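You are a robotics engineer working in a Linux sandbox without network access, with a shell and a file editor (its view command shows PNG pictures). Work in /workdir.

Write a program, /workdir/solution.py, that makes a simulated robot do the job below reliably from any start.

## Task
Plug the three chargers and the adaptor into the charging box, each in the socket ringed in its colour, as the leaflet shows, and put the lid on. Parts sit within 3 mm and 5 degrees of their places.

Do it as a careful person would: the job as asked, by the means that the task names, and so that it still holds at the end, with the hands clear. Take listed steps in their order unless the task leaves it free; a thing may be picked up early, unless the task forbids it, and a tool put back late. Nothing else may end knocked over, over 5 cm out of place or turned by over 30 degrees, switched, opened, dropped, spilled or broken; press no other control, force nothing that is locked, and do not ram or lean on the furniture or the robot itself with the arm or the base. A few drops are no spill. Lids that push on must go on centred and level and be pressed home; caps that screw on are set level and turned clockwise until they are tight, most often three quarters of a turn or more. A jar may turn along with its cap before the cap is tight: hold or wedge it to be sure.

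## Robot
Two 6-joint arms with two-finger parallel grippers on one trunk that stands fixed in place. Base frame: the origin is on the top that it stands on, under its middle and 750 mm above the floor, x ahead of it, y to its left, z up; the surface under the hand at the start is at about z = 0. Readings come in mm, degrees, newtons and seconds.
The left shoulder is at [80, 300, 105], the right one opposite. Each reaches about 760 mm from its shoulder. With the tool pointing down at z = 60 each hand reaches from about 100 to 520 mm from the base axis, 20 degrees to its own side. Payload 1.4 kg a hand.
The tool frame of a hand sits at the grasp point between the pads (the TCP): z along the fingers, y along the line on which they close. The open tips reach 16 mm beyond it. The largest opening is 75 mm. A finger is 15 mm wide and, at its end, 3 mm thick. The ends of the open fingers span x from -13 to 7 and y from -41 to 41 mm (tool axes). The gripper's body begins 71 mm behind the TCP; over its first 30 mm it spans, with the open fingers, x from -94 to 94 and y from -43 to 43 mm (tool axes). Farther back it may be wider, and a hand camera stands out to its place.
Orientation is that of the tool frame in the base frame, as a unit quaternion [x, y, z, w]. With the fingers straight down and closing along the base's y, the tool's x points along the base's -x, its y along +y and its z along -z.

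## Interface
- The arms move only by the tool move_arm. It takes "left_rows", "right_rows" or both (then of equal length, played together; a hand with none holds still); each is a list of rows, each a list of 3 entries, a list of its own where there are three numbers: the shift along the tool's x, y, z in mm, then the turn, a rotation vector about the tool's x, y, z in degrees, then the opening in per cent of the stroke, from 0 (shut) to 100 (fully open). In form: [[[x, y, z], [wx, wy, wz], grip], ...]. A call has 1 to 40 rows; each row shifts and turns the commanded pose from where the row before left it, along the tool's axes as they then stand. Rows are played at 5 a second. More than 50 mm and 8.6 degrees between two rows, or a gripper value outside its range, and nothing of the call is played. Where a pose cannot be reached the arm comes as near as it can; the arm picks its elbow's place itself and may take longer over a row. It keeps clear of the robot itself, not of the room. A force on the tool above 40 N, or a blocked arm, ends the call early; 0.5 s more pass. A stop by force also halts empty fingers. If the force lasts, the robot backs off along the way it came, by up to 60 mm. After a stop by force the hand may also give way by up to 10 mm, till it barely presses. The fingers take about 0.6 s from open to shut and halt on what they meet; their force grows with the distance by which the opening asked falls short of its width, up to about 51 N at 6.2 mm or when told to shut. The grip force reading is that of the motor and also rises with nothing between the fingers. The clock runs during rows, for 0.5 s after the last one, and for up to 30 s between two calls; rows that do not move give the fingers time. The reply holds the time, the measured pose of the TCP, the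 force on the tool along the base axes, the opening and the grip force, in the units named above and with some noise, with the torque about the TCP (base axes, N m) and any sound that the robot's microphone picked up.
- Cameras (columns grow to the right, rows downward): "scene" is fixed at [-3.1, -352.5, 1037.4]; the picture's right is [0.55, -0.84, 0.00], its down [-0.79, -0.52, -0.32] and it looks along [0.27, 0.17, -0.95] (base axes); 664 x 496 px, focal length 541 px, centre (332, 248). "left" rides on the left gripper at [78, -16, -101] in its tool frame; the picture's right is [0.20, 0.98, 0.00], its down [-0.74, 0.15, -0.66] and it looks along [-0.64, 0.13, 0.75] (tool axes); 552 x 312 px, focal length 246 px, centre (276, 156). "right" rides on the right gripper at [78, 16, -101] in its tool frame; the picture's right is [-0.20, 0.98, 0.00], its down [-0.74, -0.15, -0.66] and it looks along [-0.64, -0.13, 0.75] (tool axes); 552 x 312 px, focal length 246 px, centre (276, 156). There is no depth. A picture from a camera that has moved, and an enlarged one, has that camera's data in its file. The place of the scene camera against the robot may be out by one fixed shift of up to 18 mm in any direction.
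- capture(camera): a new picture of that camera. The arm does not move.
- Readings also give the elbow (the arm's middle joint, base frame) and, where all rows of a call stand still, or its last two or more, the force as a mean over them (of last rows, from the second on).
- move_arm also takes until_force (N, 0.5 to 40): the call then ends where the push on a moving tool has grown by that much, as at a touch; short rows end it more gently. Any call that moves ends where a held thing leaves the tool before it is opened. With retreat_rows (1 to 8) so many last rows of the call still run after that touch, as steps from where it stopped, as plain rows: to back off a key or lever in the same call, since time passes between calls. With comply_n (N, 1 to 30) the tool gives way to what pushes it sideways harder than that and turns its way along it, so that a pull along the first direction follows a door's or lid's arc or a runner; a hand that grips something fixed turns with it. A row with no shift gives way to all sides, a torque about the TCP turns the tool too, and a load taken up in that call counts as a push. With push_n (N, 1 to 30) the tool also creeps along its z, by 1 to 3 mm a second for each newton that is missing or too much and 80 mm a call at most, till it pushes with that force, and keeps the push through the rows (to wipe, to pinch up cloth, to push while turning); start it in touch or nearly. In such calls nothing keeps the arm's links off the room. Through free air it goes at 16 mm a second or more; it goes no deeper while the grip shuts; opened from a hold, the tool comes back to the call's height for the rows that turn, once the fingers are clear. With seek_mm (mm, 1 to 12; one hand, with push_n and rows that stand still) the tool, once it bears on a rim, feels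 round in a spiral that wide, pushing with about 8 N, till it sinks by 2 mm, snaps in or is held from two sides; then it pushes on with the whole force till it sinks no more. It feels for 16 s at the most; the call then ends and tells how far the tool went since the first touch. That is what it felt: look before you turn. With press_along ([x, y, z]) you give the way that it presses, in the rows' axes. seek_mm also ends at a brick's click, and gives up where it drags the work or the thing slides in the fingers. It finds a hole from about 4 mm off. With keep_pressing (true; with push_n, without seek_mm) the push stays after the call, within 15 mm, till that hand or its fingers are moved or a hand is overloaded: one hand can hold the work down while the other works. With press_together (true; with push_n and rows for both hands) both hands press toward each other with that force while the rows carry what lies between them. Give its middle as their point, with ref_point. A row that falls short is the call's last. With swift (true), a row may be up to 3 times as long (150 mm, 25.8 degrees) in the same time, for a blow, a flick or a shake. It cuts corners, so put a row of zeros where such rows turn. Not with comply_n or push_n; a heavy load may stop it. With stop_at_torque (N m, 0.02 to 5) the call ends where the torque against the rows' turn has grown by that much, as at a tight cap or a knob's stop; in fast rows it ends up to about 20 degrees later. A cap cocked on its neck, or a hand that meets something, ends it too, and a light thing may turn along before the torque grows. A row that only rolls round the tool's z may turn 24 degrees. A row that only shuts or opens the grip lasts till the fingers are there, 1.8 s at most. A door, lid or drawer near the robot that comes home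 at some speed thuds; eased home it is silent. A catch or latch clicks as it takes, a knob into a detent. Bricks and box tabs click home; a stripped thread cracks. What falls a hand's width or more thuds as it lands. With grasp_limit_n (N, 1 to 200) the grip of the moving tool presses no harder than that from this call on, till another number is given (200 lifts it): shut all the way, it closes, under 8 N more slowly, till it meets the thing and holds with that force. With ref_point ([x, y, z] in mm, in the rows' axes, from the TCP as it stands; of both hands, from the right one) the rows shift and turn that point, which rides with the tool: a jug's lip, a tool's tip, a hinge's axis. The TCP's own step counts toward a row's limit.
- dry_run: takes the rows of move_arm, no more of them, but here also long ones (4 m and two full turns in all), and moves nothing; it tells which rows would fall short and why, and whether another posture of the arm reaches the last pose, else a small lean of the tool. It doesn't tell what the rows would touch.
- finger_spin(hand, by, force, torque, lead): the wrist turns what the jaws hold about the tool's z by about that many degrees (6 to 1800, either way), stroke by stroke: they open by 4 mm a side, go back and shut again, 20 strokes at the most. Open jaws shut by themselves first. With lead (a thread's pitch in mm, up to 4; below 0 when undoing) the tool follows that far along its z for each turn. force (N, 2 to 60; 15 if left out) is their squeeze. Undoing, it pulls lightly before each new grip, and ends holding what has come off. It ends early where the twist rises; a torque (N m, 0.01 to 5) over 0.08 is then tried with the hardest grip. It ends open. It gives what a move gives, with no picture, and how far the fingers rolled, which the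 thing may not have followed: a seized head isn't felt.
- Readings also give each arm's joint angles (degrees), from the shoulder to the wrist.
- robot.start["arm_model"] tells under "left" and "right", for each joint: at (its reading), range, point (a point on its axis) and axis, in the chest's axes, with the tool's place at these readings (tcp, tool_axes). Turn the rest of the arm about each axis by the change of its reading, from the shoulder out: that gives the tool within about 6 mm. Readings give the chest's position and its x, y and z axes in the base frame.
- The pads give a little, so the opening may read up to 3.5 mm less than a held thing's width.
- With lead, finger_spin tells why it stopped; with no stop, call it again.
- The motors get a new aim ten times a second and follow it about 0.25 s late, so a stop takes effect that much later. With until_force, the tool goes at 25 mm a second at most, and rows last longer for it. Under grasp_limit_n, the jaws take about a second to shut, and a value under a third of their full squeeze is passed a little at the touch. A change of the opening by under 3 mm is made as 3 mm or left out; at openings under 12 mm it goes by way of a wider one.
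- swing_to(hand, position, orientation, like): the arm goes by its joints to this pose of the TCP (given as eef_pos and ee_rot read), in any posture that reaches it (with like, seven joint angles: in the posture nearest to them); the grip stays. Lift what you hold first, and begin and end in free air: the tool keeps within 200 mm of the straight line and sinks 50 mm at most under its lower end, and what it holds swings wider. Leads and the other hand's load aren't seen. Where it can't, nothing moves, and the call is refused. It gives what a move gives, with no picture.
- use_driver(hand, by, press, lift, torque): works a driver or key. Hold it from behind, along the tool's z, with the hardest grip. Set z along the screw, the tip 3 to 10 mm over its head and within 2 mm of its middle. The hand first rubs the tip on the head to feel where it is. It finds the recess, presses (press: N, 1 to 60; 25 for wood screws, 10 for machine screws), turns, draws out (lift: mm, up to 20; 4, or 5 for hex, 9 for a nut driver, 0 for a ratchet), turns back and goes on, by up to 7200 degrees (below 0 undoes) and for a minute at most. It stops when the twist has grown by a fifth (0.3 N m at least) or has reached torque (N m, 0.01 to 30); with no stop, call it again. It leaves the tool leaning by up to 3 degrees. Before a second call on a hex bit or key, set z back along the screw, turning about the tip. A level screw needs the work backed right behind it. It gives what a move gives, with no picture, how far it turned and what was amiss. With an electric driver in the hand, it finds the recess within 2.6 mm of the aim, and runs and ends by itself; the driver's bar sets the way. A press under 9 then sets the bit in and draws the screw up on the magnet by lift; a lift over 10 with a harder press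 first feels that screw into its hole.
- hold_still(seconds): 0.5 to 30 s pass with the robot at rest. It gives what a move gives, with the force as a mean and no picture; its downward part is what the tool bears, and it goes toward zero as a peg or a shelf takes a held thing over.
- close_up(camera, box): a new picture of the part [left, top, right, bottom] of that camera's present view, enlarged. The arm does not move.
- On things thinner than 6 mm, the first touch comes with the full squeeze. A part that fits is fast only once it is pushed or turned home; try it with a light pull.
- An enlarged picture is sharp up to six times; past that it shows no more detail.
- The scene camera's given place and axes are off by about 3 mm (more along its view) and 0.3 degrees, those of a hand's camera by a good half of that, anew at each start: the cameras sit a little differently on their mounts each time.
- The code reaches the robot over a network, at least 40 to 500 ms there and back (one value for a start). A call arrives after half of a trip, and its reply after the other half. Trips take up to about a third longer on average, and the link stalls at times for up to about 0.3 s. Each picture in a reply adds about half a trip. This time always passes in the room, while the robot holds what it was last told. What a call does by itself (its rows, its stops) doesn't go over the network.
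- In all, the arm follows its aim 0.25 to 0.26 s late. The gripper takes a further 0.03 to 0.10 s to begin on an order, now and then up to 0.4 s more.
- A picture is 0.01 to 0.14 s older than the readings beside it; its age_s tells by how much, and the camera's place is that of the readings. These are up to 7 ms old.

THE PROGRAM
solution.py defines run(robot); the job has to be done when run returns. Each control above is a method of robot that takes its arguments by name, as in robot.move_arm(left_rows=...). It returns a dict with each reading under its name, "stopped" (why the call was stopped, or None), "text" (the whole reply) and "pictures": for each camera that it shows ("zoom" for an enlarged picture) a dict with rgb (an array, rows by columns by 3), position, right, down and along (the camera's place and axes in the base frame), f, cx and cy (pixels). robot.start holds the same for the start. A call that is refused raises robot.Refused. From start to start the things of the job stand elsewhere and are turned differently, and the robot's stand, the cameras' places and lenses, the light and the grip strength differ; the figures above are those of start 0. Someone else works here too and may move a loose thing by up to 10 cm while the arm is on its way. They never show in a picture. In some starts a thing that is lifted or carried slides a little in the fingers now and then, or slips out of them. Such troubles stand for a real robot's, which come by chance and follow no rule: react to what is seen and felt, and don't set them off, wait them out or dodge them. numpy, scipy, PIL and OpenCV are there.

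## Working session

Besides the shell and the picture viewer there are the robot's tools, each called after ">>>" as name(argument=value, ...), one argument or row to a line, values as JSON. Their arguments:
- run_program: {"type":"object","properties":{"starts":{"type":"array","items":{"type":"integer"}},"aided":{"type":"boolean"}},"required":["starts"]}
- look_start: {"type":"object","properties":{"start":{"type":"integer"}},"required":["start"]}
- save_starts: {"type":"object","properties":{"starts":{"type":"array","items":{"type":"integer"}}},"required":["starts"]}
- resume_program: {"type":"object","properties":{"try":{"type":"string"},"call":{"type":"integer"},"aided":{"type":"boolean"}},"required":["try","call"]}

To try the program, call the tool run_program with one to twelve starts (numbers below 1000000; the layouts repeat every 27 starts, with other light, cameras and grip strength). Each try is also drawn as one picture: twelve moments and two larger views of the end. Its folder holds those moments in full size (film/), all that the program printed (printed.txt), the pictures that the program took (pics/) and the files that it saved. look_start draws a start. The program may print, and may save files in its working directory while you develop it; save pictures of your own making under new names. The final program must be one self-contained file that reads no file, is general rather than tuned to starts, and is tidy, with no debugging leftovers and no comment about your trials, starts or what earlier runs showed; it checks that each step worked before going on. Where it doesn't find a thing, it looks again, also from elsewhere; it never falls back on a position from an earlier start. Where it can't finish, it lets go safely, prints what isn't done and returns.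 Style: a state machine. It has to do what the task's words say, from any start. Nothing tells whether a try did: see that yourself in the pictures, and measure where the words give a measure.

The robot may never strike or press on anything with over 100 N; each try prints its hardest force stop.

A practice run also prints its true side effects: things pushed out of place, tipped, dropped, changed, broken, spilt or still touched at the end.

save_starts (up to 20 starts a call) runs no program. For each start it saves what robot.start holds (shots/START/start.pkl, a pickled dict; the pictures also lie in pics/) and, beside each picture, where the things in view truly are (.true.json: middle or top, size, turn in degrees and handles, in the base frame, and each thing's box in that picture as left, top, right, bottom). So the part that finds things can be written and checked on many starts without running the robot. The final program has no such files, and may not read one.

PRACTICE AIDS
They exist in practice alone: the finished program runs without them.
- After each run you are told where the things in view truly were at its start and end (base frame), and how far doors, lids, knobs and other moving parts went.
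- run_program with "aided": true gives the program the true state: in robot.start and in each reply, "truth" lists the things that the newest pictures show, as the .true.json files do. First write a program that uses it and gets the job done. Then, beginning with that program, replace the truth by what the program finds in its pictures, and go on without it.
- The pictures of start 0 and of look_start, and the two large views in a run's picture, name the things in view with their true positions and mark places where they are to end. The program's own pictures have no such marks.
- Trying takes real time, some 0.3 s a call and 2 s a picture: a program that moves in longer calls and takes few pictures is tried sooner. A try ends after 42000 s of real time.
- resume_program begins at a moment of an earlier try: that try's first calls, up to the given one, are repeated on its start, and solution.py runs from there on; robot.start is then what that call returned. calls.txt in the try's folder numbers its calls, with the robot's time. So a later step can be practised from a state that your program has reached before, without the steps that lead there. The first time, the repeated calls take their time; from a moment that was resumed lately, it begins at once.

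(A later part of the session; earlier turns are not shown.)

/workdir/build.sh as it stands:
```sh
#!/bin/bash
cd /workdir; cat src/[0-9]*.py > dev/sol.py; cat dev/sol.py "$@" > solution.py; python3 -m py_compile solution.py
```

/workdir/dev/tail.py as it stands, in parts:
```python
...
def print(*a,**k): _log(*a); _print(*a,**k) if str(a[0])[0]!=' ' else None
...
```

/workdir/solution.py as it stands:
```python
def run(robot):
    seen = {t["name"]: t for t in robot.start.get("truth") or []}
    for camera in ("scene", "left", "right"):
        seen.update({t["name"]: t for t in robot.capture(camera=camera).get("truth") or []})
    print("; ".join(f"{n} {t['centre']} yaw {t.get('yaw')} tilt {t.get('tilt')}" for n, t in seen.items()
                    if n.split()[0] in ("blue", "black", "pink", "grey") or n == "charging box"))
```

>>> resume_program(
  try="061_start423",
  call=408,
  aided=true,
)

```text
start 423: the program ran to its end; ended at 694 s after 3 calls; force stops 0; side effects: none; picture: runs/068_start423/film.png
truly, at the start (base frame, mm): blue charger middle [101.0, -568.0, 13.0], turned -95.0 degrees; black charger middle [52.0, -450.0, 17.0], turned -11.0 degrees; pink charger middle [434.0, -409.0, 14.0], turned 73.0 degrees; grey adaptor middle [363.0, -668.0, 20.0], turned 153.0 degrees; charging box lid middle [282.0, -77.0, 18.0], turned 12.0 degrees; leaflet middle [559.0, 290.0, 133.0], turned -90.0 degrees; charging box middle [270.0, -320.0, 41.0], turned -90.0 degrees; camera body middle [337.0, 134.0, 18.0], turned -78.0 degrees; leaflet middle [601.0, -295.0, 133.0], turned -90.0 degrees; camera bracket middle [356.0, 488.0, 9.0], turned -96.0 degrees; steel thumb nut middle [225.0, 150.0, 8.0], turned 90.0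 degrees; battery cover middle [350.0, 50.0, 8.0], turned -105.0 degrees; charger holder middle [320.0, -555.0, 14.0], turned -90.0 degrees; camera battery middle [230.0, 60.0, 14.0], turned -15.0 degrees; charging box cord middle [543.0, -548.0, 21.0]; charging box plug middle [687.0, -620.0, 160.0], turned -90.0 degrees
truly, at the end (base frame, mm): blue charger middle [270.0, -232.0, 42.0], turned 90.0 degrees; black charger middle [270.0, -284.0, 46.0], turned 90.0 degrees; pink charger middle [270.0, -336.0, 44.0], turned 90.0 degrees; grey adaptor middle [270.0, -404.0, 43.0], turned 90.0 degrees; charging box lid middle [282.0, -77.0, 18.0], turned 12.0 degrees; charging box middle [270.0, -320.0, 41.0], turned -90.0 degrees; wrist cuff middle [235.0, 440.0, 44.0], turned -82.0 degrees; marker block middle [240.0, 535.0, 16.0], turned -100.0 degrees; camera bracket middle [356.0, 488.0, 9.0], turned -96.0 degrees; charger holder middle [321.0, -554.0, 14.0], turned -89.0 degrees; leaflet middle [601.0, -295.0, 133.0], turned -90.0 degrees; steel thumb nut middle [225.0, 150.0, 8.0], turned 90.0 degrees; charging box cord middle [543.0, -548.0, 21.0]; battery cover middle [350.0, 50.0, 8.0], turned -105.0 degrees; camera battery middle [230.0, 60.0, 14.0], turned -15.0 degrees; camera body middle [337.0, 134.0, 18.0], turned -78.0 degrees
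blue charger [270.0, -232.0, 42.0] yaw 90.0 tilt 0; black charger [270.0, -284.0, 46.0] yaw 90.0 tilt 0; pink charger [270.0, -336.0, 44.0] yaw 90.0 tilt 1; grey adaptor [270.0, -404.0, 43.0] yaw 90.0 tilt 1; charging box [270.0, -320.0, 41.0] yaw -90.0 tilt 0
```

>>> resume_program(
  try="061_start422",
  call=504,
  aided=true,
)

```text
start 422: the program ran to its end; ended at 867 s after 3 calls; force stops 0; side effects: none; picture: runs/069_start422/film.png
truly, at the start (base frame, mm): blue charger middle [209.0, -100.0, 13.0], turned -108.0 degrees; black charger middle [124.0, -87.0, 17.0], turned 118.0 degrees; pink charger middle [111.0, 54.0, 14.0], turned 112.0 degrees; grey adaptor middle [275.0, -280.0, 20.0], turned -180.0 degrees; charging box lid middle [273.0, 310.0, 18.0], turned 4.0 degrees; charger holder middle [320.0, -155.0, 14.0], turned -90.0 degrees; battery cover middle [350.0, 450.0, 8.0], turned -105.0 degrees; charging box cord middle [543.0, -148.0, 21.0]; leaflet middle [577.0, 127.0, 133.0], turned -91.0 degrees; charging box middle [270.0, 80.0, 41.0], turned -90.0 degrees; camera body middle [337.0, 534.0, 18.0], turned -78.0 degrees; steel thumb nut middle [225.0, 550.0, 8.0], turned 90.0 degrees; leaflet middle [559.0, 690.0, 133.0], turned -90.0 degrees
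truly, at the end (base frame, mm): blue charger middle [270.0, 168.0, 42.0], turned -90.0 degrees; black charger middle [270.0, 116.0, 46.0], turned 90.0 degrees; pink charger middle [270.0, 64.0, 44.0], turned -90.0 degrees; grey adaptor middle [270.0, -4.0, 43.0], turned 90.0 degrees; charging box lid middle [273.0, 310.0, 18.0], turned 4.0 degrees; charging box middle [270.0, 80.0, 41.0], turned -90.0 degrees; charger holder middle [320.0, -146.0, 14.0], turned -92.0 degrees; leaflet middle [577.0, 127.0, 133.0], turned -91.0 degrees; charging box cord middle [543.0, -148.0, 21.0]; battery cover middle [350.0, 450.0, 8.0], turned -105.0 degrees; camera battery middle [230.0, 460.0, 14.0], turned -15.0 degrees
blue charger [270.0, 168.0, 42.0] yaw -90.0 tilt 0; black charger [270.0, 116.0, 46.0] yaw 90.0 tilt 0; pink charger [270.0, 64.0, 44.0] yaw -90.0 tilt 0; grey adaptor [270.0, -4.0, 43.0] yaw 90.0 tilt 1; charging box [270.0, 80.0, 41.0] yaw -90.0 tilt 0
```

>>> resume_program(
  try="061_start425",
  call=429,
  aided=true,
)

```text
start 425: the program ran to its end; ended at 853 s after 3 calls; force stops 0; side effects: none; picture: runs/070_start425/film.png
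truly, at the start (base frame, mm): blue charger middle [417.0, -1.0, 13.0], turned 74.0 degrees; black charger middle [142.0, 38.0, 17.0], turned 88.0 degrees; pink charger middle [285.0, -95.0, 14.0], turned -121.0 degrees; grey adaptor middle [239.0, -277.0, 20.0], turned 41.0 degrees; charging box lid middle [251.0, 300.0, 18.0], turned -2.0 degrees; battery cover middle [350.0, 450.0, 8.0], turned -105.0 degrees; charger holder middle [320.0, -155.0, 14.0], turned -90.0 degrees; charging box cord middle [543.0, -148.0, 21.0]; leaflet middle [593.0, 139.0, 133.0], turned -91.0 degrees; camera battery middle [230.0, 460.0, 14.0], turned -15.0 degrees; charging box middle [270.0, 80.0, 41.0], turned -90.0 degrees; camera body middle [337.0, 534.0, 18.0], turned -78.0 degrees; leaflet middle [559.0, 690.0, 133.0], turned -90.0 degrees
truly, at the end (base frame, mm): blue charger middle [270.0, 168.0, 42.0], turned -90.0 degrees; black charger middle [270.0, 116.0, 46.0], turned 90.0 degrees; pink charger middle [270.0, 64.0, 44.0], turned 90.0 degrees; grey adaptor middle [270.0, -4.0, 43.0], turned 90.0 degrees; charging box lid middle [251.0, 300.0, 18.0], turned -2.0 degrees; charging box middle [270.0, 80.0, 41.0], turned -90.0 degrees; charger holder middle [320.0, -150.0, 14.0], turned -91.0 degrees; leaflet middle [593.0, 139.0, 133.0], turned -91.0 degrees; charging box cord middle [543.0, -148.0, 21.0]; battery cover middle [350.0, 450.0, 8.0], turned -105.0 degrees; camera battery middle [230.0, 460.0, 14.0], turned -15.0 degrees
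blue charger [270.0, 168.0, 42.0] yaw -90.0 tilt 1; black charger [270.0, 116.0, 46.0] yaw 90.0 tilt 0; pink charger [270.0, 64.0, 44.0] yaw 90.0 tilt 0; grey adaptor [270.0, -4.0, 43.0] yaw 90.0 tilt 0; charging box [270.0, 80.0, 41.0] yaw -90.0 tilt 0
```

>>> resume_program(
  try="061_start421",
  call=639,
  aided=true,
)

```text
start 421: the program ran to its end; ended at 1148 s after 3 calls; force stops 0; side effects: none; picture: runs/071_start421/film.png
truly, at the start (base frame, mm): blue charger middle [386.0, -555.0, 35.0], turned 180.0 degrees; black charger middle [64.0, -599.0, 17.0], turned -27.0 degrees; pink charger middle [346.0, -271.0, 14.0], turned 76.0 degrees; charging box lid middle [261.0, -80.0, 18.0], turned -13.0 degrees; leaflet middle [509.0, 290.0, 133.0], turned -90.0 degrees; leaflet middle [530.0, -226.0, 133.0], turned -91.0 degrees; charging box middle [220.0, -320.0, 41.0], turned -90.0 degrees; camera body middle [287.0, 134.0, 18.0], turned -78.0 degrees; camera bracket middle [306.0, 488.0, 9.0], turned -96.0 degrees; battery cover middle [300.0, 50.0, 8.0], turned -105.0 degrees; charging box cord middle [493.0, -548.0, 21.0]; charger holder middle [270.0, -555.0, 14.0], turned -90.0 degrees; camera battery middle [180.0, 60.0, 14.0], turned -15.0 degrees
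truly, at the end (base frame, mm): blue charger middle [220.0, -232.0, 42.0], turned -90.0 degrees; black charger middle [220.0, -284.0, 46.0], turned -90.0 degrees; pink charger middle [220.0, -336.0, 44.0], turned 90.0 degrees; grey adaptor middle [220.0, -404.0, 43.0], turned 90.0 degrees; charging box lid middle [261.0, -80.0, 18.0], turned -13.0 degrees; charging box middle [220.0, -320.0, 41.0], turned -90.0 degrees; wrist cuff middle [185.0, 440.0, 44.0], turned -82.0 degrees; marker block middle [190.0, 535.0, 16.0], turned -100.0 degrees; camera bracket middle [306.0, 488.0, 9.0], turned -96.0 degrees; charger holder middle [269.0, -546.0, 14.0], turned -88.0 degrees; leaflet middle [530.0, -226.0, 133.0], turned -91.0 degrees; leaflet middle [509.0, 290.0, 133.0], turned -90.0 degrees; charging box cord middle [493.0, -548.0, 21.0]; camera body middle [287.0, 134.0, 18.0], turned -78.0 degrees; battery cover middle [300.0, 50.0, 8.0], turned -105.0 degrees; camera battery middle [180.0, 60.0, 14.0], turned -15.0 degrees
blue charger [220.0, -232.0, 42.0] yaw -90.0 tilt 0; black charger [220.0, -284.0, 46.0] yaw -90.0 tilt 0; pink charger [220.0, -336.0, 44.0] yaw 90.0 tilt 0; grey adaptor [220.0, -404.0, 43.0] yaw 90.0 tilt 0; charging box [220.0, -320.0, 41.0] yaw -90.0 tilt 0
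```

>>> resume_program(
  try="061_start420",
  call=480,
  aided=true,
)

```text
start 420: the program ran to its end; ended at 955 s after 3 calls; force stops 0; side effects: none; picture: runs/072_start420/film.png
truly, at the start (base frame, mm): blue charger middle [388.0, 137.0, 13.0], turned -39.0 degrees; black charger middle [177.0, -211.0, 19.0], turned 99.0 degrees; pink charger middle [294.0, -101.0, 14.0], turned 120.0 degrees; grey adaptor middle [365.0, -268.0, 20.0], turned 83.0 degrees; charging box lid middle [255.0, 307.0, 18.0], turned 4.0 degrees; battery cover middle [350.0, 450.0, 8.0], turned -105.0 degrees; charger holder middle [320.0, -155.0, 14.0], turned -90.0 degrees; charging box cord middle [543.0, -148.0, 21.0]; leaflet middle [585.0, 119.0, 133.0], turned -90.0 degrees; charging box middle [270.0, 80.0, 41.0], turned -90.0 degrees; camera body middle [337.0, 534.0, 18.0], turned -78.0 degrees; leaflet middle [559.0, 690.0, 133.0], turned -90.0 degrees
truly, at the end (base frame, mm): blue charger middle [270.0, 168.0, 42.0], turned -90.0 degrees; black charger middle [270.0, 116.0, 46.0], turned 90.0 degrees; pink charger middle [270.0, 64.0, 44.0], turned 90.0 degrees; grey adaptor middle [270.0, -4.0, 43.0], turned 90.0 degrees; charging box lid middle [255.0, 307.0, 18.0], turned 4.0 degrees; charging box middle [270.0, 80.0, 41.0], turned -90.0 degrees; charger holder middle [320.0, -153.0, 14.0], turned -91.0 degrees; leaflet middle [585.0, 119.0, 133.0], turned -90.0 degrees; charging box cord middle [544.0, -148.0, 21.0]; battery cover middle [350.0, 450.0, 8.0], turned -105.0 degrees; camera battery middle [230.0, 460.0, 14.0], turned -15.0 degrees
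blue charger [270.0, 168.0, 42.0] yaw -90.0 tilt 1; black charger [270.0, 116.0, 46.0] yaw 90.0 tilt 1; pink charger [270.0, 64.0, 44.0] yaw 90.0 tilt 0; grey adaptor [270.0, -4.0, 43.0] yaw 90.0 tilt 1; charging box [270.0, 80.0, 41.0] yaw -90.0 tilt 0
```

```bash
cd /workdir && ./build.sh && cmp solution.py runs/061_start431/solution.py && echo restored
```

```text
restored
```

```bash
cd /workdir && cmp solution.py runs/061_start431/solution.py && echo "solution.py = tested clean build"
grep -n "open(\|pickle\|truth\|print(\|^import\|^from" solution.py; grep -n -i "start [0-9]\|trial\|earlier run\|TODO\|debug" solution.py
python3 - <<'E'
import glob,os
ev={421:[205,529],424:[59,129,392,421],425:[178],428:[387,466,538],430:[91,129],431:[175,557,574,597]}
out=[]
for s,ns in ev.items():
    fs=sorted(glob.glob(f'runs/061_start{s}/pics/*.png'))
    for n in ns:
        i=next(k for k,f in enumerate(fs) if os.path.basename(f).startswith(f'{n:03d}_scene'))
        print(s,n,[os.path.basename(f)[:-4] for f in fs[i-3:i+3]])
E
```

```text
solution.py = tested clean build
10:import collections
11:import itertools
12:import math
13:import re
15:import cv2
16:import numpy as np
17:from scipy import ndimage
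18:from scipy.optimize import least_squares
19:from scipy.spatial import ConvexHull
20:from scipy.spatial.transform import Rotation
2275:        print(f"Giving up: {setback}.")
2321:            print("Not done: " + ", ".join(f"the {part.name} part" for part in self.waiting) + ".")
421 205 ['195_left', '196_zoom', '198_zoom', '205_scene', '206_zoom', '207_zoom']
421 529 ['520_zoom', '521_zoom', '522_zoom', '529_scene', '530_zoom', '533_zoom']
424 59 ['041_right', '045_zoom', '050_zoom', '059_scene', '060_zoom', '061_zoom']
424 129 ['104_zoom', '108_zoom', '112_zoom', '129_scene', '130_zoom', '133_right']
424 392 ['367_zoom', '373_zoom', '377_zoom', '392_scene', '393_zoom', '396_zoom']
424 421 ['396_zoom', '400_zoom', '405_zoom', '421_scene', '422_zoom', '425_zoom']
425 178 ['160_zoom', '165_zoom', '170_zoom', '178_scene', '179_zoom', '180_zoom']
428 387 ['363_zoom', '366_zoom', '369_zoom', '387_scene', '388_zoom', '389_zoom']
428 466 ['444_zoom', '448_zoom', '453_zoom', '466_scene', '467_zoom', '470_left']
428 538 ['519_zoom', '523_zoom', '526_left', '538_scene', '541_left', '542_zoom']
430 91 ['064_zoom', '069_zoom', '076_zoom', '091_scene', '092_zoom', '095_zoom']
430 129 ['104_zoom', '107_zoom', '113_zoom', '129_scene', '130_zoom', '133_zoom']
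431 175 ['162_right', '163_zoom', '167_zoom', '175_scene', '176_zoom', '177_zoom']
431 557 ['532_zoom', '537_zoom', '542_zoom', '557_scene', '558_zoom', '561_right']
431 574 ['562_right', '563_zoom', '567_zoom', '574_scene', '575_zoom', '576_zoom']
431 597 ['584_zoom', '585_zoom', '589_zoom', '597_scene', '598_zoom', '599_zoom']
```

```bash
cd /workdir && cat dev/mont.py; sed -n 1,30p solution.py
```

```text
import sys,cv2,numpy as np
out=sys.argv[1]; ncol=int(sys.argv[2]); sc=float(sys.argv[3]); fs=sys.argv[4:]
ims=[cv2.imread(f) for f in fs]
h=max(i.shape[0] for i in ims); w=max(i.shape[1] for i in ims)
cells=[]
for f,i in zip(fs,ims):
    c=np.zeros((h,w,3),np.uint8); c[:i.shape[0],:i.shape[1]]=i
    c=cv2.resize(c,None,fx=sc,fy=sc,interpolation=cv2.INTER_AREA if sc<1 else cv2.INTER_CUBIC)
    cv2.putText(c,f.split('/')[-1][:-4],(4,14),0,0.5,(0,0,255),1); cells.append(c)
while len(cells)%ncol: cells.append(np.zeros_like(cells[0]))
cv2.imwrite(out,np.vstack([np.hstack(cells[i:i+ncol]) for i in range(0,len(cells),ncol)]))
"""Plug three chargers and an adaptor into the charging box and put the lid on.

A lying plug cannot be pushed into a socket with the grasp that lifts it, so it
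is stood in the slot of the charger holder and taken again from above.  The
joint readings are too coarse for the pin holes: every grasp and insertion is
aimed by fitting the things' edges in the hand camera's pictures.

Lengths are in mm, poses are 4 x 4 matrices in the base frame.
"""
import collections
import itertools
import math
import re

import cv2
import numpy as np
from scipy import ndimage
from scipy.optimize import least_squares
from scipy.spatial import ConvexHull
from scipy.spatial.transform import Rotation


class Setback(Exception):
    """A step did not work out; the state machine decides what comes next."""


class Blocked(Setback):
    """An arm has met something where the way was thought to be free."""
```

```bash
cd /workdir && python3 - <<'E'
import glob,os,cv2,numpy as np
ev={421:[205,529],424:[59,129,392,421],425:[178],428:[387,466,538],430:[91,129],431:[175,557,574,597]}
rows=[]
for s,ns in ev.items():
    fs=sorted(glob.glob(f'runs/061_start{s}/pics/*.png'))
    for n in ns:
        i=next(k for k,f in enumerate(fs) if os.path.basename(f).startswith(f'{n:03d}_scene'))
        cells=[]
        for f in fs[i-3:i]+[fs[i+1]]:
            c=cv2.resize(cv2.imread(f),(300,170),interpolation=cv2.INTER_AREA)
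            cv2.putText(c,f'{s} {os.path.basename(f)[:-4]}',(4,14),0,0.5,(0,0,255),1); cells.append(c)
        rows.append(np.hstack(cells))
cv2.imwrite('view/ev061a.png',np.vstack(rows[:8])); cv2.imwrite('view/ev061b.png',np.vstack(rows[8:]))
E
```

```text
(no output)
```

View /workdir/view/ev061a.png

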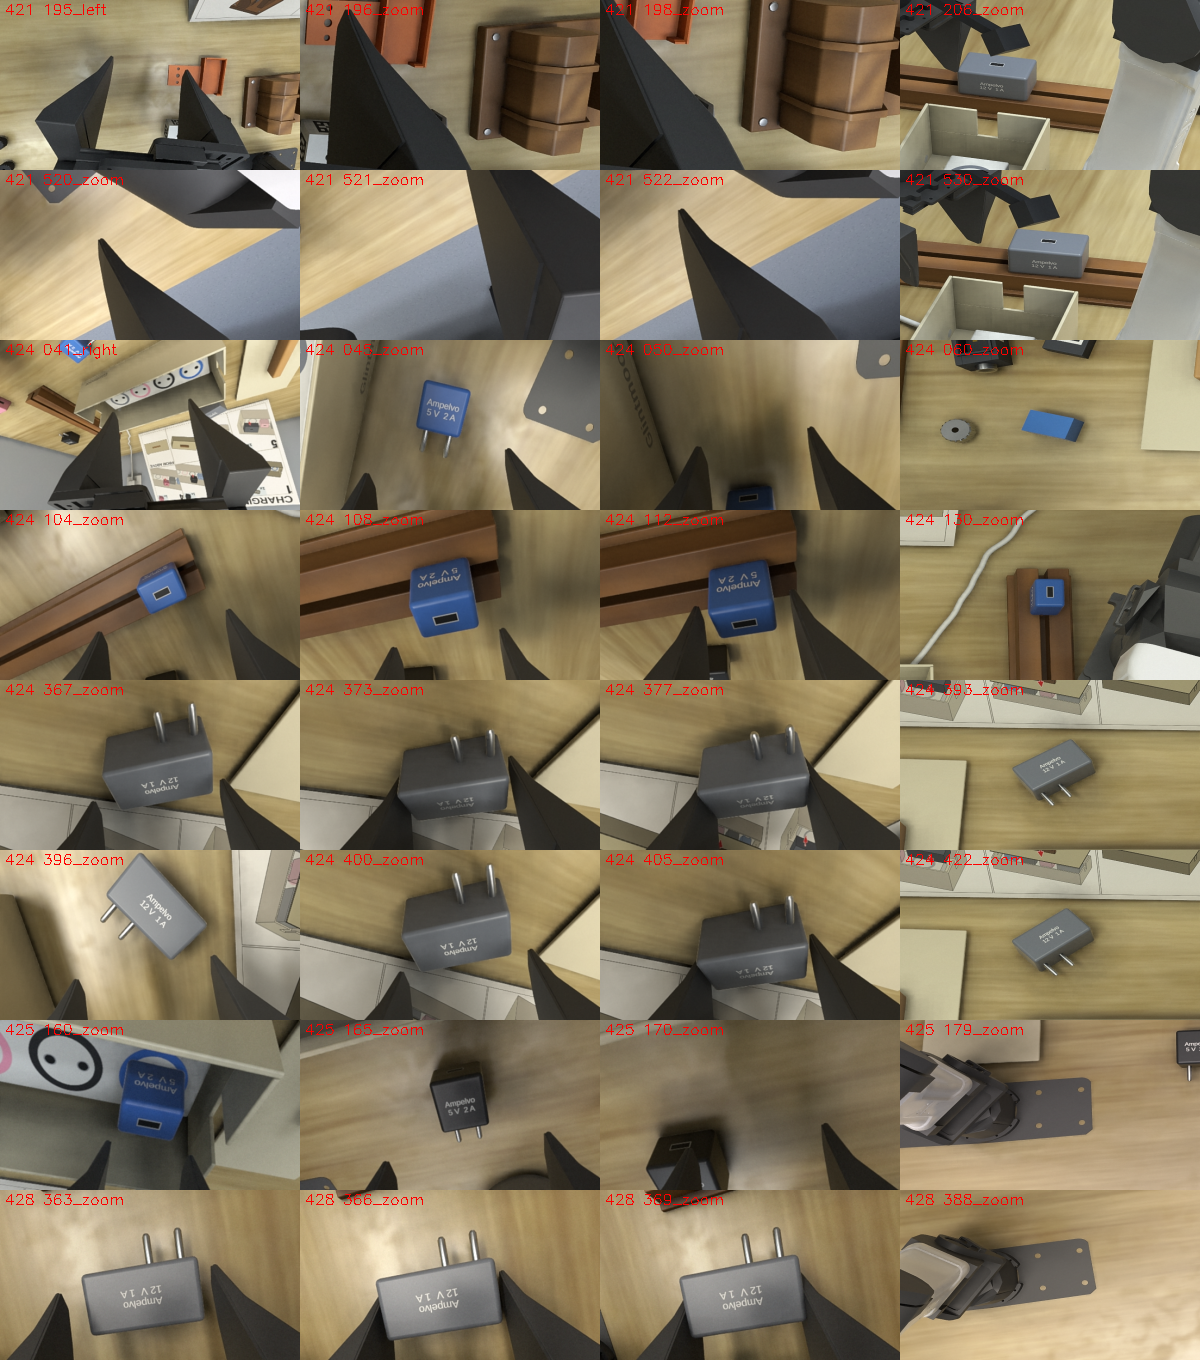

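View /workdir/view/ev061b.png

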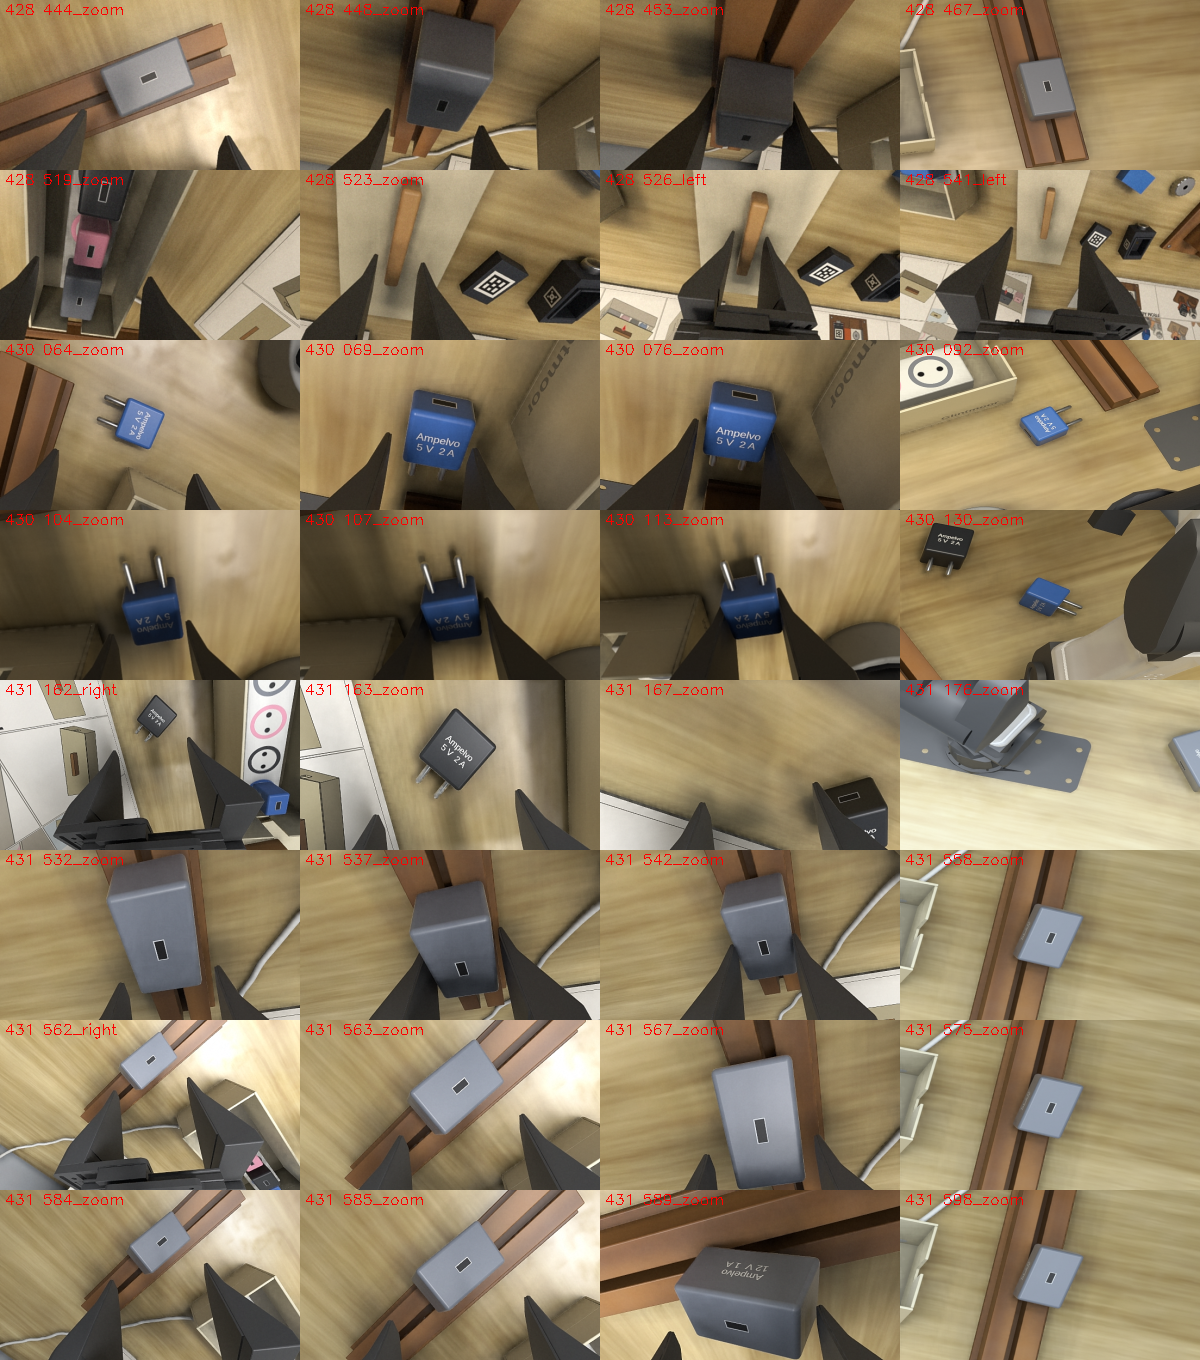

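>>> run_program(
  starts=[432,433,434,435,436,437,438,439,440,441,442,443],
)

```text
start 432: the program ran to its end; ended at 798 s after 435 calls; force stops 0; side effects: none; picture: runs/073_start432/film.png
truly, at the start (base frame, mm): blue charger middle [458.0, -412.0, 35.0], turned 169.0 degrees; black charger middle [404.0, -156.0, 17.0], turned -29.0 degrees; pink charger middle [121.0, -169.0, 14.0], turned -29.0 degrees; grey adaptor middle [263.0, -419.0, 25.0], turned -22.0 degrees; charging box lid middle [234.0, 124.0, 18.0], turned 11.0 degrees; camera body middle [337.0, 334.0, 18.0], turned -78.0 degrees; battery cover middle [350.0, 250.0, 8.0], turned -105.0 degrees; charger holder middle [344.0, -391.0, 14.0], turned -101.0 degrees; charging box cord middle [543.0, -348.0, 21.0]; camera battery middle [230.0, 260.0, 14.0], turned -15.0 degrees; steel thumb nut middle [225.0, 350.0, 8.0], turned 90.0 degrees; charging box middle [270.0, -120.0, 41.0], turned -90.0 degrees; leaflet middle [559.0, 490.0, 133.0], turned -90.0 degrees; leaflet middle [594.0, -55.0, 133.0], turned -91.0 degrees; charging box plug middle [687.0, -420.0, 160.0], turned -90.0 degrees; wrist cuff middle [235.0, 640.0, 44.0], turned -82.0 degrees
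truly, at the end (base frame, mm): blue charger middle [270.0, -32.0, 42.0], turned -90.0 degrees; black charger middle [270.0, -84.0, 46.0], turned 90.0 degrees; charging box lid middle [269.0, -120.0, 94.0], turned 90.0 degrees; charger holder middle [344.0, -389.0, 14.0], turned -100.0 degrees; steel thumb nut middle [225.0, 350.0, 8.0], turned 90.0 degrees; wrist cuff middle [235.0, 640.0, 44.0], turned -82.0 degrees; camera body middle [337.0, 334.0, 18.0], turned -78.0 degrees; camera battery middle [230.0, 260.0, 14.0], turned -15.0 degrees; charging box middle [270.0, -120.0, 41.0], turned -90.0 degrees; battery cover middle [350.0, 250.0, 8.0], turned -105.0 degrees; camera bracket middle [356.0, 688.0, 9.0], turned -96.0 degrees; charging box cord middle [543.0, -348.0, 21.0]; leaflet middle [559.0, 490.0, 133.0], turned -90.0 degrees; charging box plug middle [687.0, -420.0, 160.0], turned -90.0 degrees

start 433: the program ran to its end; ended at 828 s after 422 calls; force stops 0; side effects: none; picture: runs/073_start433/film.png
truly, at the start (base frame, mm): blue charger middle [458.0, -254.0, 35.0], turned -174.0 degrees; black charger middle [141.0, 32.0, 17.0], turned 17.0 degrees; pink charger middle [149.0, -67.0, 14.0], turned 107.0 degrees; grey adaptor middle [381.0, 46.0, 20.0], turned -68.0 degrees; charging box lid middle [338.0, 211.0, 18.0], turned 178.0 degrees; battery cover middle [350.0, 350.0, 8.0], turned -105.0 degrees; charger holder middle [343.0, -267.0, 14.0], turned -84.0 degrees; camera body middle [337.0, 434.0, 18.0], turned -78.0 degrees; charging box cord middle [543.0, -248.0, 21.0]; steel thumb nut middle [225.0, 450.0, 8.0], turned 90.0 degrees; charging box plug middle [687.0, -320.0, 160.0], turned -90.0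 degrees; charging box middle [270.0, -20.0, 41.0], turned -90.0 degrees; leaflet middle [598.0, 35.0, 133.0], turned -89.0 degrees; leaflet middle [559.0, 590.0, 133.0], turned -90.0 degrees
truly, at the end (base frame, mm): charging box lid middle [270.0, -20.0, 94.0], turned 90.0 degrees; steel thumb nut middle [225.0, 450.0, 8.0], turned 90.0 degrees; camera battery middle [230.0, 360.0, 14.0], turned -15.0 degrees; charger holder middle [343.0, -267.0, 14.0], turned -84.0 degrees; camera body middle [337.0, 434.0, 18.0], turned -78.0 degrees; battery cover middle [350.0, 350.0, 8.0], turned -105.0 degrees; wrist cuff middle [235.0, 740.0, 44.0], turned -82.0 degrees; charging box cord middle [543.0, -248.0, 21.0]; charging box middle [270.0, -20.0, 41.0], turned -90.0 degrees; leaflet middle [559.0, 590.0, 133.0], turned -90.0 degrees; charging box plug middle [687.0, -320.0, 160.0], turned -90.0 degrees

start 434: the program ran to its end; ended at 1030 s after 567 calls; force stops 0; side effects: none; picture: runs/073_start434/film.png
truly, at the start (base frame, mm): blue charger middle [277.0, -638.0, 13.0], turned 63.0 degrees; black charger middle [156.0, -498.0, 17.0], turned -98.0 degrees; pink charger middle [1.0, -572.0, 14.0], turned -163.0 degrees; grey adaptor middle [354.0, -307.0, 20.0], turned -57.0 degrees; charging box lid middle [257.0, -83.0, 18.0], turned -7.0 degrees; leaflet middle [510.0, 290.0, 133.0], turned -90.0 degrees; leaflet middle [544.0, -280.0, 133.0], turned -90.0 degrees; charging box middle [220.0, -320.0, 41.0], turned -90.0 degrees; camera body middle [287.0, 134.0, 18.0], turned -78.0 degrees; camera bracket middle [306.0, 488.0, 9.0], turned -96.0 degrees; battery cover middle [300.0, 50.0, 8.0], turned -105.0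 degrees; steel thumb nut middle [175.0, 150.0, 8.0], turned 90.0 degrees; charging box cord middle [493.0, -548.0, 21.0]; charger holder middle [264.0, -553.0, 14.0], turned -90.0 degrees; camera battery middle [180.0, 60.0, 14.0], turned -15.0 degrees
truly, at the end (base frame, mm): charging box lid middle [220.0, -320.0, 94.0], turned -90.0 degrees; charging box middle [220.0, -320.0, 41.0], turned -90.0 degrees; camera bracket middle [306.0, 488.0, 9.0], turned -96.0 degrees; charger holder middle [264.0, -554.0, 14.0], turned -90.0 degrees; leaflet middle [544.0, -280.0, 133.0], turned -90.0 degrees; steel thumb nut middle [175.0, 150.0, 8.0], turned 90.0 degrees; charging box cord middle [493.0, -548.0, 21.0]; leaflet middle [510.0, 290.0, 133.0], turned -90.0 degrees; camera battery middle [180.0, 60.0, 14.0], turned -15.0 degrees; battery cover middle [300.0, 50.0, 8.0], turned -105.0 degrees

start 435: the program ran to its end; ended at 1144 s after 566 calls; force stops 0; side effects: none; picture: runs/073_start435/film.png
truly, at the start (base frame, mm): blue charger middle [430.0, 115.0, 13.0], turned 88.0 degrees; black charger middle [242.0, -283.0, 17.0], turned -171.0 degrees; pink charger middle [127.0, 18.0, 14.0], turned 114.0 degrees; grey adaptor middle [160.0, -203.0, 23.0], turned 24.0 degrees; charging box lid middle [268.0, 319.0, 18.0], turned 12.0 degrees; battery cover middle [350.0, 450.0, 8.0], turned -105.0 degrees; charger holder middle [320.0, -155.0, 14.0], turned -90.0 degrees; charging box cord middle [543.0, -148.0, 21.0]; leaflet middle [590.0, 136.0, 133.0], turned -87.0 degrees; camera battery middle [230.0, 460.0, 14.0], turned -15.0 degrees; charging box middle [270.0, 80.0, 41.0], turned -90.0 degrees; camera body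 middle [337.0, 534.0, 18.0], turned -78.0 degrees; steel thumb nut middle [225.0, 550.0, 8.0], turned 90.0 degrees; leaflet middle [559.0, 690.0, 133.0], turned -90.0 degrees
truly, at the end (base frame, mm): blue charger middle [270.0, 168.0, 42.0], turned -90.0 degrees; charging box lid middle [270.0, 80.0, 94.0], turned -90.0 degrees; camera battery middle [230.0, 460.0, 14.0], turned -15.0 degrees; battery cover middle [350.0, 450.0, 8.0], turned -105.0 degrees; camera body middle [337.0, 534.0, 18.0], turned -78.0 degrees; charger holder middle [320.0, -155.0, 14.0], turned -89.0 degrees; charging box cord middle [543.0, -148.0, 21.0]; charging box middle [270.0, 80.0, 41.0], turned -90.0 degrees; leaflet middle [559.0, 690.0, 133.0], turned -90.0 degrees

start 436: the program ran to its end; ended at 926 s after 494 calls; force stops 0; side effects: none; picture: runs/073_start436/film.png
truly, at the start (base frame, mm): blue charger middle [148.0, 36.0, 13.0], turned 31.0 degrees; black charger middle [129.0, -114.0, 17.0], turned 25.0 degrees; pink charger middle [448.0, 135.0, 14.0], turned -17.0 degrees; grey adaptor middle [268.0, -272.0, 20.0], turned 173.0 degrees; charging box lid middle [294.0, 307.0, 18.0], turned -5.0 degrees; charger holder middle [320.0, -155.0, 14.0], turned -90.0 degrees; battery cover middle [350.0, 450.0, 8.0], turned -105.0 degrees; charging box cord middle [543.0, -148.0, 21.0]; leaflet middle [596.0, 163.0, 133.0], turned -92.0 degrees; charging box middle [270.0, 80.0, 41.0], turned -90.0 degrees; camera body middle [337.0, 534.0, 18.0], turned -78.0 degrees; steel thumb nut middle [225.0, 550.0, 8.0], turned 90.0 degrees; leaflet middle [559.0, 690.0, 133.0], turned -90.0 degrees
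truly, at the end (base frame, mm): blue charger middle [270.0, 168.0, 42.0], turned -90.0 degrees; charging box lid middle [269.0, 80.0, 94.0], turned -90.0 degrees; camera battery middle [230.0, 460.0, 14.0], turned -15.0 degrees; steel thumb nut middle [225.0, 550.0, 8.0], turned 90.0 degrees; battery cover middle [350.0, 450.0, 8.0], turned -105.0 degrees; camera body middle [337.0, 534.0, 18.0], turned -78.0 degrees; charger holder middle [320.0, -150.0, 14.0], turned -90.0 degrees; charging box cord middle [543.0, -148.0, 21.0]; charging box middle [270.0, 80.0, 41.0], turned -90.0 degrees; leaflet middle [559.0, 690.0, 133.0], turned -90.0 degrees

start 437: the program ran to its end; ended at 1032 s after 561 calls; force stops 0; side effects: none; picture: runs/073_start437/film.png
truly, at the start (base frame, mm): blue charger middle [333.0, -147.0, 35.0], turned 171.0 degrees; black charger middle [259.0, -268.0, 17.0], turned -7.0 degrees; pink charger middle [268.0, -136.0, 37.0], turned 171.0 degrees; grey adaptor middle [440.0, 69.0, 20.0], turned -49.0 degrees; charging box lid middle [293.0, 330.0, 18.0], turned -171.0 degrees; battery cover middle [350.0, 450.0, 8.0], turned -105.0 degrees; charging box cord middle [543.0, -148.0, 21.0]; leaflet middle [594.0, 120.0, 133.0], turned -90.0 degrees; charging box middle [270.0, 80.0, 41.0], turned -90.0 degrees; camera body middle [337.0, 534.0, 18.0], turned -78.0 degrees; charger holder middle [218.0, -128.0, 14.0], turned -99.0 degrees; charging box plug middle [687.0, -220.0, 160.0], turned -90.0 degrees; leaflet middle [559.0, 690.0, 133.0], turned -90.0 degrees
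truly, at the end (base frame, mm): charging box lid middle [269.0, 80.0, 94.0], turned 90.0 degrees; camera battery middle [230.0, 460.0, 14.0], turned -15.0 degrees; steel thumb nut middle [225.0, 550.0, 8.0], turned 90.0 degrees; battery cover middle [350.0, 450.0, 8.0], turned -105.0 degrees; camera body middle [337.0, 534.0, 18.0], turned -78.0 degrees; charger holder middle [218.0, -129.0, 14.0], turned -99.0 degrees; charging box cord middle [543.0, -148.0, 21.0]; charging box middle [270.0, 80.0, 41.0], turned -90.0 degrees; leaflet middle [559.0, 690.0, 133.0], turned -90.0 degrees

start 438: the program ran to its end; ended at 796 s after 474 calls; force stops 0; side effects: none; picture: runs/073_start438/film.png
truly, at the start (base frame, mm): blue charger middle [87.0, -126.0, 13.0], turned 46.0 degrees; black charger middle [416.0, 168.0, 17.0], turned -13.0 degrees; pink charger middle [407.0, -3.0, 14.0], turned 151.0 degrees; grey adaptor middle [235.0, -277.0, 20.0], turned 101.0 degrees; charging box lid middle [331.0, 326.0, 18.0], turned -10.0 degrees; battery cover middle [350.0, 450.0, 8.0], turned -105.0 degrees; charger holder middle [320.0, -155.0, 14.0], turned -90.0 degrees; charging box cord middle [543.0, -148.0, 21.0]; leaflet middle [589.0, 130.0, 133.0], turned -88.0 degrees; charging box middle [270.0, 80.0, 41.0], turned -90.0 degrees; camera body middle [337.0, 534.0, 18.0], turned -78.0 degrees; charging box plug middle [687.0, -220.0, 160.0], turned -90.0 degrees; steel thumb nut middle [225.0, 550.0, 8.0], turned 90.0 degrees; leaflet middle [559.0, 690.0, 133.0], turned -90.0 degrees
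truly, at the end (base frame, mm): charging box lid middle [270.0, 80.0, 94.0], turned -90.0 degrees; camera battery middle [230.0, 460.0, 14.0], turned -15.0 degrees; steel thumb nut middle [225.0, 550.0, 8.0], turned 90.0 degrees; battery cover middle [350.0, 450.0, 8.0], turned -105.0 degrees; camera body middle [337.0, 534.0, 18.0], turned -78.0 degrees; charger holder middle [320.0, -149.0, 14.0], turned -91.0 degrees; charging box cord middle [543.0, -148.0, 21.0]; wrist cuff middle [235.0, 840.0, 44.0], turned -82.0 degrees; charging box middle [270.0, 80.0, 41.0], turned -90.0 degrees; leaflet middle [559.0, 690.0, 133.0], turned -90.0 degrees

start 439: the program ran to its end; ended at 671 s after 439 calls; force stops 0; side effects: none; picture: runs/073_start439/film.png
truly, at the start (base frame, mm): blue charger middle [140.0, -28.0, 13.0], turned 34.0 degrees; black charger middle [201.0, -213.0, 17.0], turned 5.0 degrees; pink charger middle [166.0, 163.0, 14.0], turned -25.0 degrees; grey adaptor middle [321.0, -265.0, 20.0], turned 86.0 degrees; charging box lid middle [267.0, 318.0, 18.0], turned -8.0 degrees; battery cover middle [350.0, 450.0, 8.0], turned -105.0 degrees; charger holder middle [320.0, -155.0, 14.0], turned -90.0 degrees; charging box cord middle [543.0, -148.0, 21.0]; leaflet middle [583.0, 110.0, 133.0], turned -90.0 degrees; charging box middle [270.0, 80.0, 41.0], turned -90.0 degrees; camera body middle [337.0, 534.0, 18.0], turned -78.0 degrees; charging box plug middle [687.0, -220.0, 160.0], turned -90.0 degrees; leaflet middle [559.0, 690.0, 133.0], turned -90.0 degrees
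truly, at the end (base frame, mm): grey adaptor middle [270.0, -4.0, 43.0], turned 90.0 degrees; charging box lid middle [270.0, 80.0, 94.0], turned -90.0 degrees; camera battery middle [230.0, 460.0, 14.0], turned -15.0 degrees; steel thumb nut middle [225.0, 550.0, 8.0], turned 90.0 degrees; battery cover middle [350.0, 450.0, 8.0], turned -105.0 degrees; camera body middle [337.0, 534.0, 18.0], turned -78.0 degrees; charger holder middle [320.0, -153.0, 14.0], turned -91.0 degrees; charging box cord middle [543.0, -148.0, 21.0]; charging box middle [270.0, 80.0, 41.0], turned -90.0 degrees; leaflet middle [559.0, 690.0, 133.0], turned -90.0 degrees

start 440: the program ran to its end; ended at 1001 s after 514 calls; force stops 0; side effects: none; picture: runs/073_start440/film.png
truly, at the start (base frame, mm): blue charger middle [409.0, -161.0, 13.0], turned 0.0 degrees; black charger middle [393.0, -442.0, 17.0], turned -68.0 degrees; pink charger middle [146.0, -245.0, 14.0], turned 59.0 degrees; grey adaptor middle [201.0, -463.0, 20.0], turned -35.0 degrees; charging box lid middle [264.0, 123.0, 18.0], turned 7.0 degrees; camera body middle [337.0, 334.0, 18.0], turned -78.0 degrees; battery cover middle [350.0, 250.0, 8.0], turned -105.0 degrees; charger holder middle [320.0, -355.0, 14.0], turned -90.0 degrees; charging box cord middle [543.0, -348.0, 21.0]; camera battery middle [230.0, 260.0, 14.0], turned -15.0 degrees; steel thumb nut middle [225.0, 350.0, 8.0], turned 90.0 degrees; charging box middle [270.0, -120.0, 41.0], turned -90.0 degrees; leaflet middle [559.0, 490.0, 133.0], turned -90.0 degrees; leaflet middle [596.0, -100.0, 133.0], turned -90.0 degrees; charging box plug middle [687.0, -420.0, 160.0], turned -90.0 degrees
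truly, at the end (base frame, mm): charging box lid middle [270.0, -121.0, 94.0], turned 90.0 degrees; charger holder middle [320.0, -355.0, 14.0], turned -90.0 degrees; steel thumb nut middle [225.0, 350.0, 8.0], turned 90.0 degrees; camera body middle [337.0, 334.0, 18.0], turned -78.0 degrees; camera battery middle [230.0, 260.0, 14.0], turned -15.0 degrees; charging box middle [270.0, -120.0, 41.0], turned -90.0 degrees; battery cover middle [350.0, 250.0, 8.0], turned -105.0 degrees; camera bracket middle [356.0, 688.0, 9.0], turned -96.0 degrees; charging box cord middle [543.0, -348.0, 21.0]; leaflet middle [559.0, 490.0, 133.0], turned -90.0 degrees; charging box plug middle [687.0, -420.0, 160.0], turned -90.0 degrees; leaflet middle [596.0, -100.0, 133.0], turned -90.0 degrees

start 441: the program ran to its end; ended at 745 s after 470 calls; force stops 0; side effects: none; picture: runs/073_start441/film.png
truly, at the start (base frame, mm): blue charger middle [388.0, -202.0, 13.0], turned 91.0 degrees; black charger middle [425.0, -405.0, 17.0], turned 129.0 degrees; pink charger middle [385.0, -327.0, 14.0], turned -96.0 degrees; grey adaptor middle [48.0, -496.0, 20.0], turned 81.0 degrees; charging box lid middle [338.0, -68.0, 18.0], turned -6.0 degrees; leaflet middle [559.0, 290.0, 133.0], turned -90.0 degrees; charging box middle [270.0, -320.0, 41.0], turned -90.0 degrees; leaflet middle [596.0, -273.0, 133.0], turned -90.0 degrees; camera body middle [337.0, 134.0, 18.0], turned -78.0 degrees; camera bracket middle [356.0, 488.0, 9.0], turned -96.0 degrees; wrist cuff middle [235.0, 440.0, 44.0], turned -82.0 degrees; steel thumb nut middle [225.0, 150.0, 8.0], turned 90.0 degrees; battery cover middle [350.0, 50.0, 8.0], turned -105.0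 degrees; charger holder middle [320.0, -555.0, 14.0], turned -90.0 degrees; marker block middle [240.0, 535.0, 16.0], turned -100.0 degrees; camera battery middle [230.0, 60.0, 14.0], turned -15.0 degrees
truly, at the end (base frame, mm): charging box lid middle [270.0, -320.0, 94.0], turned -90.0 degrees; wrist cuff middle [235.0, 440.0, 44.0], turned -82.0 degrees; charging box middle [270.0, -320.0, 41.0], turned -90.0 degrees; marker block middle [240.0, 535.0, 16.0], turned -100.0 degrees; camera bracket middle [356.0, 488.0, 9.0], turned -96.0 degrees; charger holder middle [320.0, -557.0, 14.0], turned -91.0 degrees; steel thumb nut middle [225.0, 150.0, 8.0], turned 90.0 degrees; leaflet middle [596.0, -273.0, 133.0], turned -90.0 degrees; camera body middle [337.0, 134.0, 18.0], turned -78.0 degrees; charging box cord middle [543.0, -548.0, 21.0]; leaflet middle [559.0, 290.0, 133.0], turned -90.0 degrees; camera battery middle [230.0, 60.0, 14.0], turned -15.0 degrees

start 442: the program ran to its end; ended at 828 s after 487 calls; force stops 0; side effects: none; picture: runs/073_start442/film.png
truly, at the start (base frame, mm): blue charger middle [380.0, 144.0, 13.0], turned 141.0 degrees; black charger middle [104.0, 124.0, 17.0], turned 45.0 degrees; pink charger middle [355.0, -263.0, 14.0], turned -171.0 degrees; grey adaptor middle [404.0, -5.0, 20.0], turned -25.0 degrees; charging box lid middle [308.0, 290.0, 18.0], turned -1.0 degrees; battery cover middle [350.0, 450.0, 8.0], turned -105.0 degrees; charger holder middle [320.0, -155.0, 14.0], turned -90.0 degrees; charging box cord middle [543.0, -148.0, 21.0]; leaflet middle [603.0, 160.0, 133.0], turned -90.0 degrees; charging box middle [270.0, 80.0, 41.0], turned -90.0 degrees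; camera body middle [337.0, 534.0, 18.0], turned -78.0 degrees; steel thumb nut middle [225.0, 550.0, 8.0], turned 90.0 degrees; leaflet middle [559.0, 690.0, 133.0], turned -90.0 degrees
truly, at the end (base frame, mm): blue charger middle [270.0, 168.0, 42.0], turned -90.0 degrees; charging box lid middle [269.0, 80.0, 94.0], turned -90.0 degrees; camera battery middle [230.0, 460.0, 14.0], turned -15.0 degrees; steel thumb nut middle [225.0, 550.0, 8.0], turned 90.0 degrees; battery cover middle [350.0, 450.0, 8.0], turned -105.0 degrees; camera body middle [337.0, 534.0, 18.0], turned -78.0 degrees; charger holder middle [320.0, -148.0, 14.0], turned -91.0 degrees; charging box cord middle [543.0, -148.0, 21.0]; charging box middle [270.0, 80.0, 41.0], turned -90.0 degrees; leaflet middle [559.0, 690.0, 133.0], turned -90.0 degrees

start 443: the program ran to its end; ended at 1258 s after 709 calls; force stops 0; side effects: none; picture: runs/073_start443/film.png
truly, at the start (base frame, mm): blue charger middle [384.0, -186.0, 13.0], turned 141.0 degrees; black charger middle [121.0, -133.0, 17.0], turned -146.0 degrees; pink charger middle [408.0, -108.0, 14.0], turned 135.0 degrees; grey adaptor middle [310.0, -452.0, 20.0], turned -98.0 degrees; charging box lid middle [246.0, 111.0, 18.0], turned -9.0 degrees; camera body middle [337.0, 334.0, 18.0], turned -78.0 degrees; battery cover middle [350.0, 250.0, 8.0], turned -105.0 degrees; charger holder middle [320.0, -355.0, 14.0], turned -90.0 degrees; charging box cord middle [543.0, -348.0, 21.0]; camera battery middle [230.0, 260.0, 14.0], turned -15.0 degrees; charging box middle [270.0, -120.0, 41.0], turned -90.0 degrees; leaflet middle [559.0, 490.0, 133.0], turned -90.0 degrees; leaflet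 middle [578.0, -42.0, 133.0], turned -92.0 degrees
truly, at the end (base frame, mm): charging box lid middle [270.0, -119.0, 94.0], turned 90.0 degrees; charger holder middle [320.0, -348.0, 14.0], turned -90.0 degrees; steel thumb nut middle [225.0, 350.0, 8.0], turned 90.0 degrees; camera body middle [337.0, 334.0, 18.0], turned -78.0 degrees; camera battery middle [230.0, 260.0, 14.0], turned -15.0 degrees; charging box middle [270.0, -120.0, 41.0], turned -90.0 degrees; battery cover middle [350.0, 250.0, 8.0], turned -105.0 degrees; charging box cord middle [543.0, -348.0, 21.0]; leaflet middle [559.0, 490.0, 133.0], turned -90.0 degrees; charging box plug middle [687.0, -420.0, 160.0], turned -90.0 degrees
```

```bash
cd /workdir; cat runs/073_*/printed.txt | wc -c
```

```text
0
```

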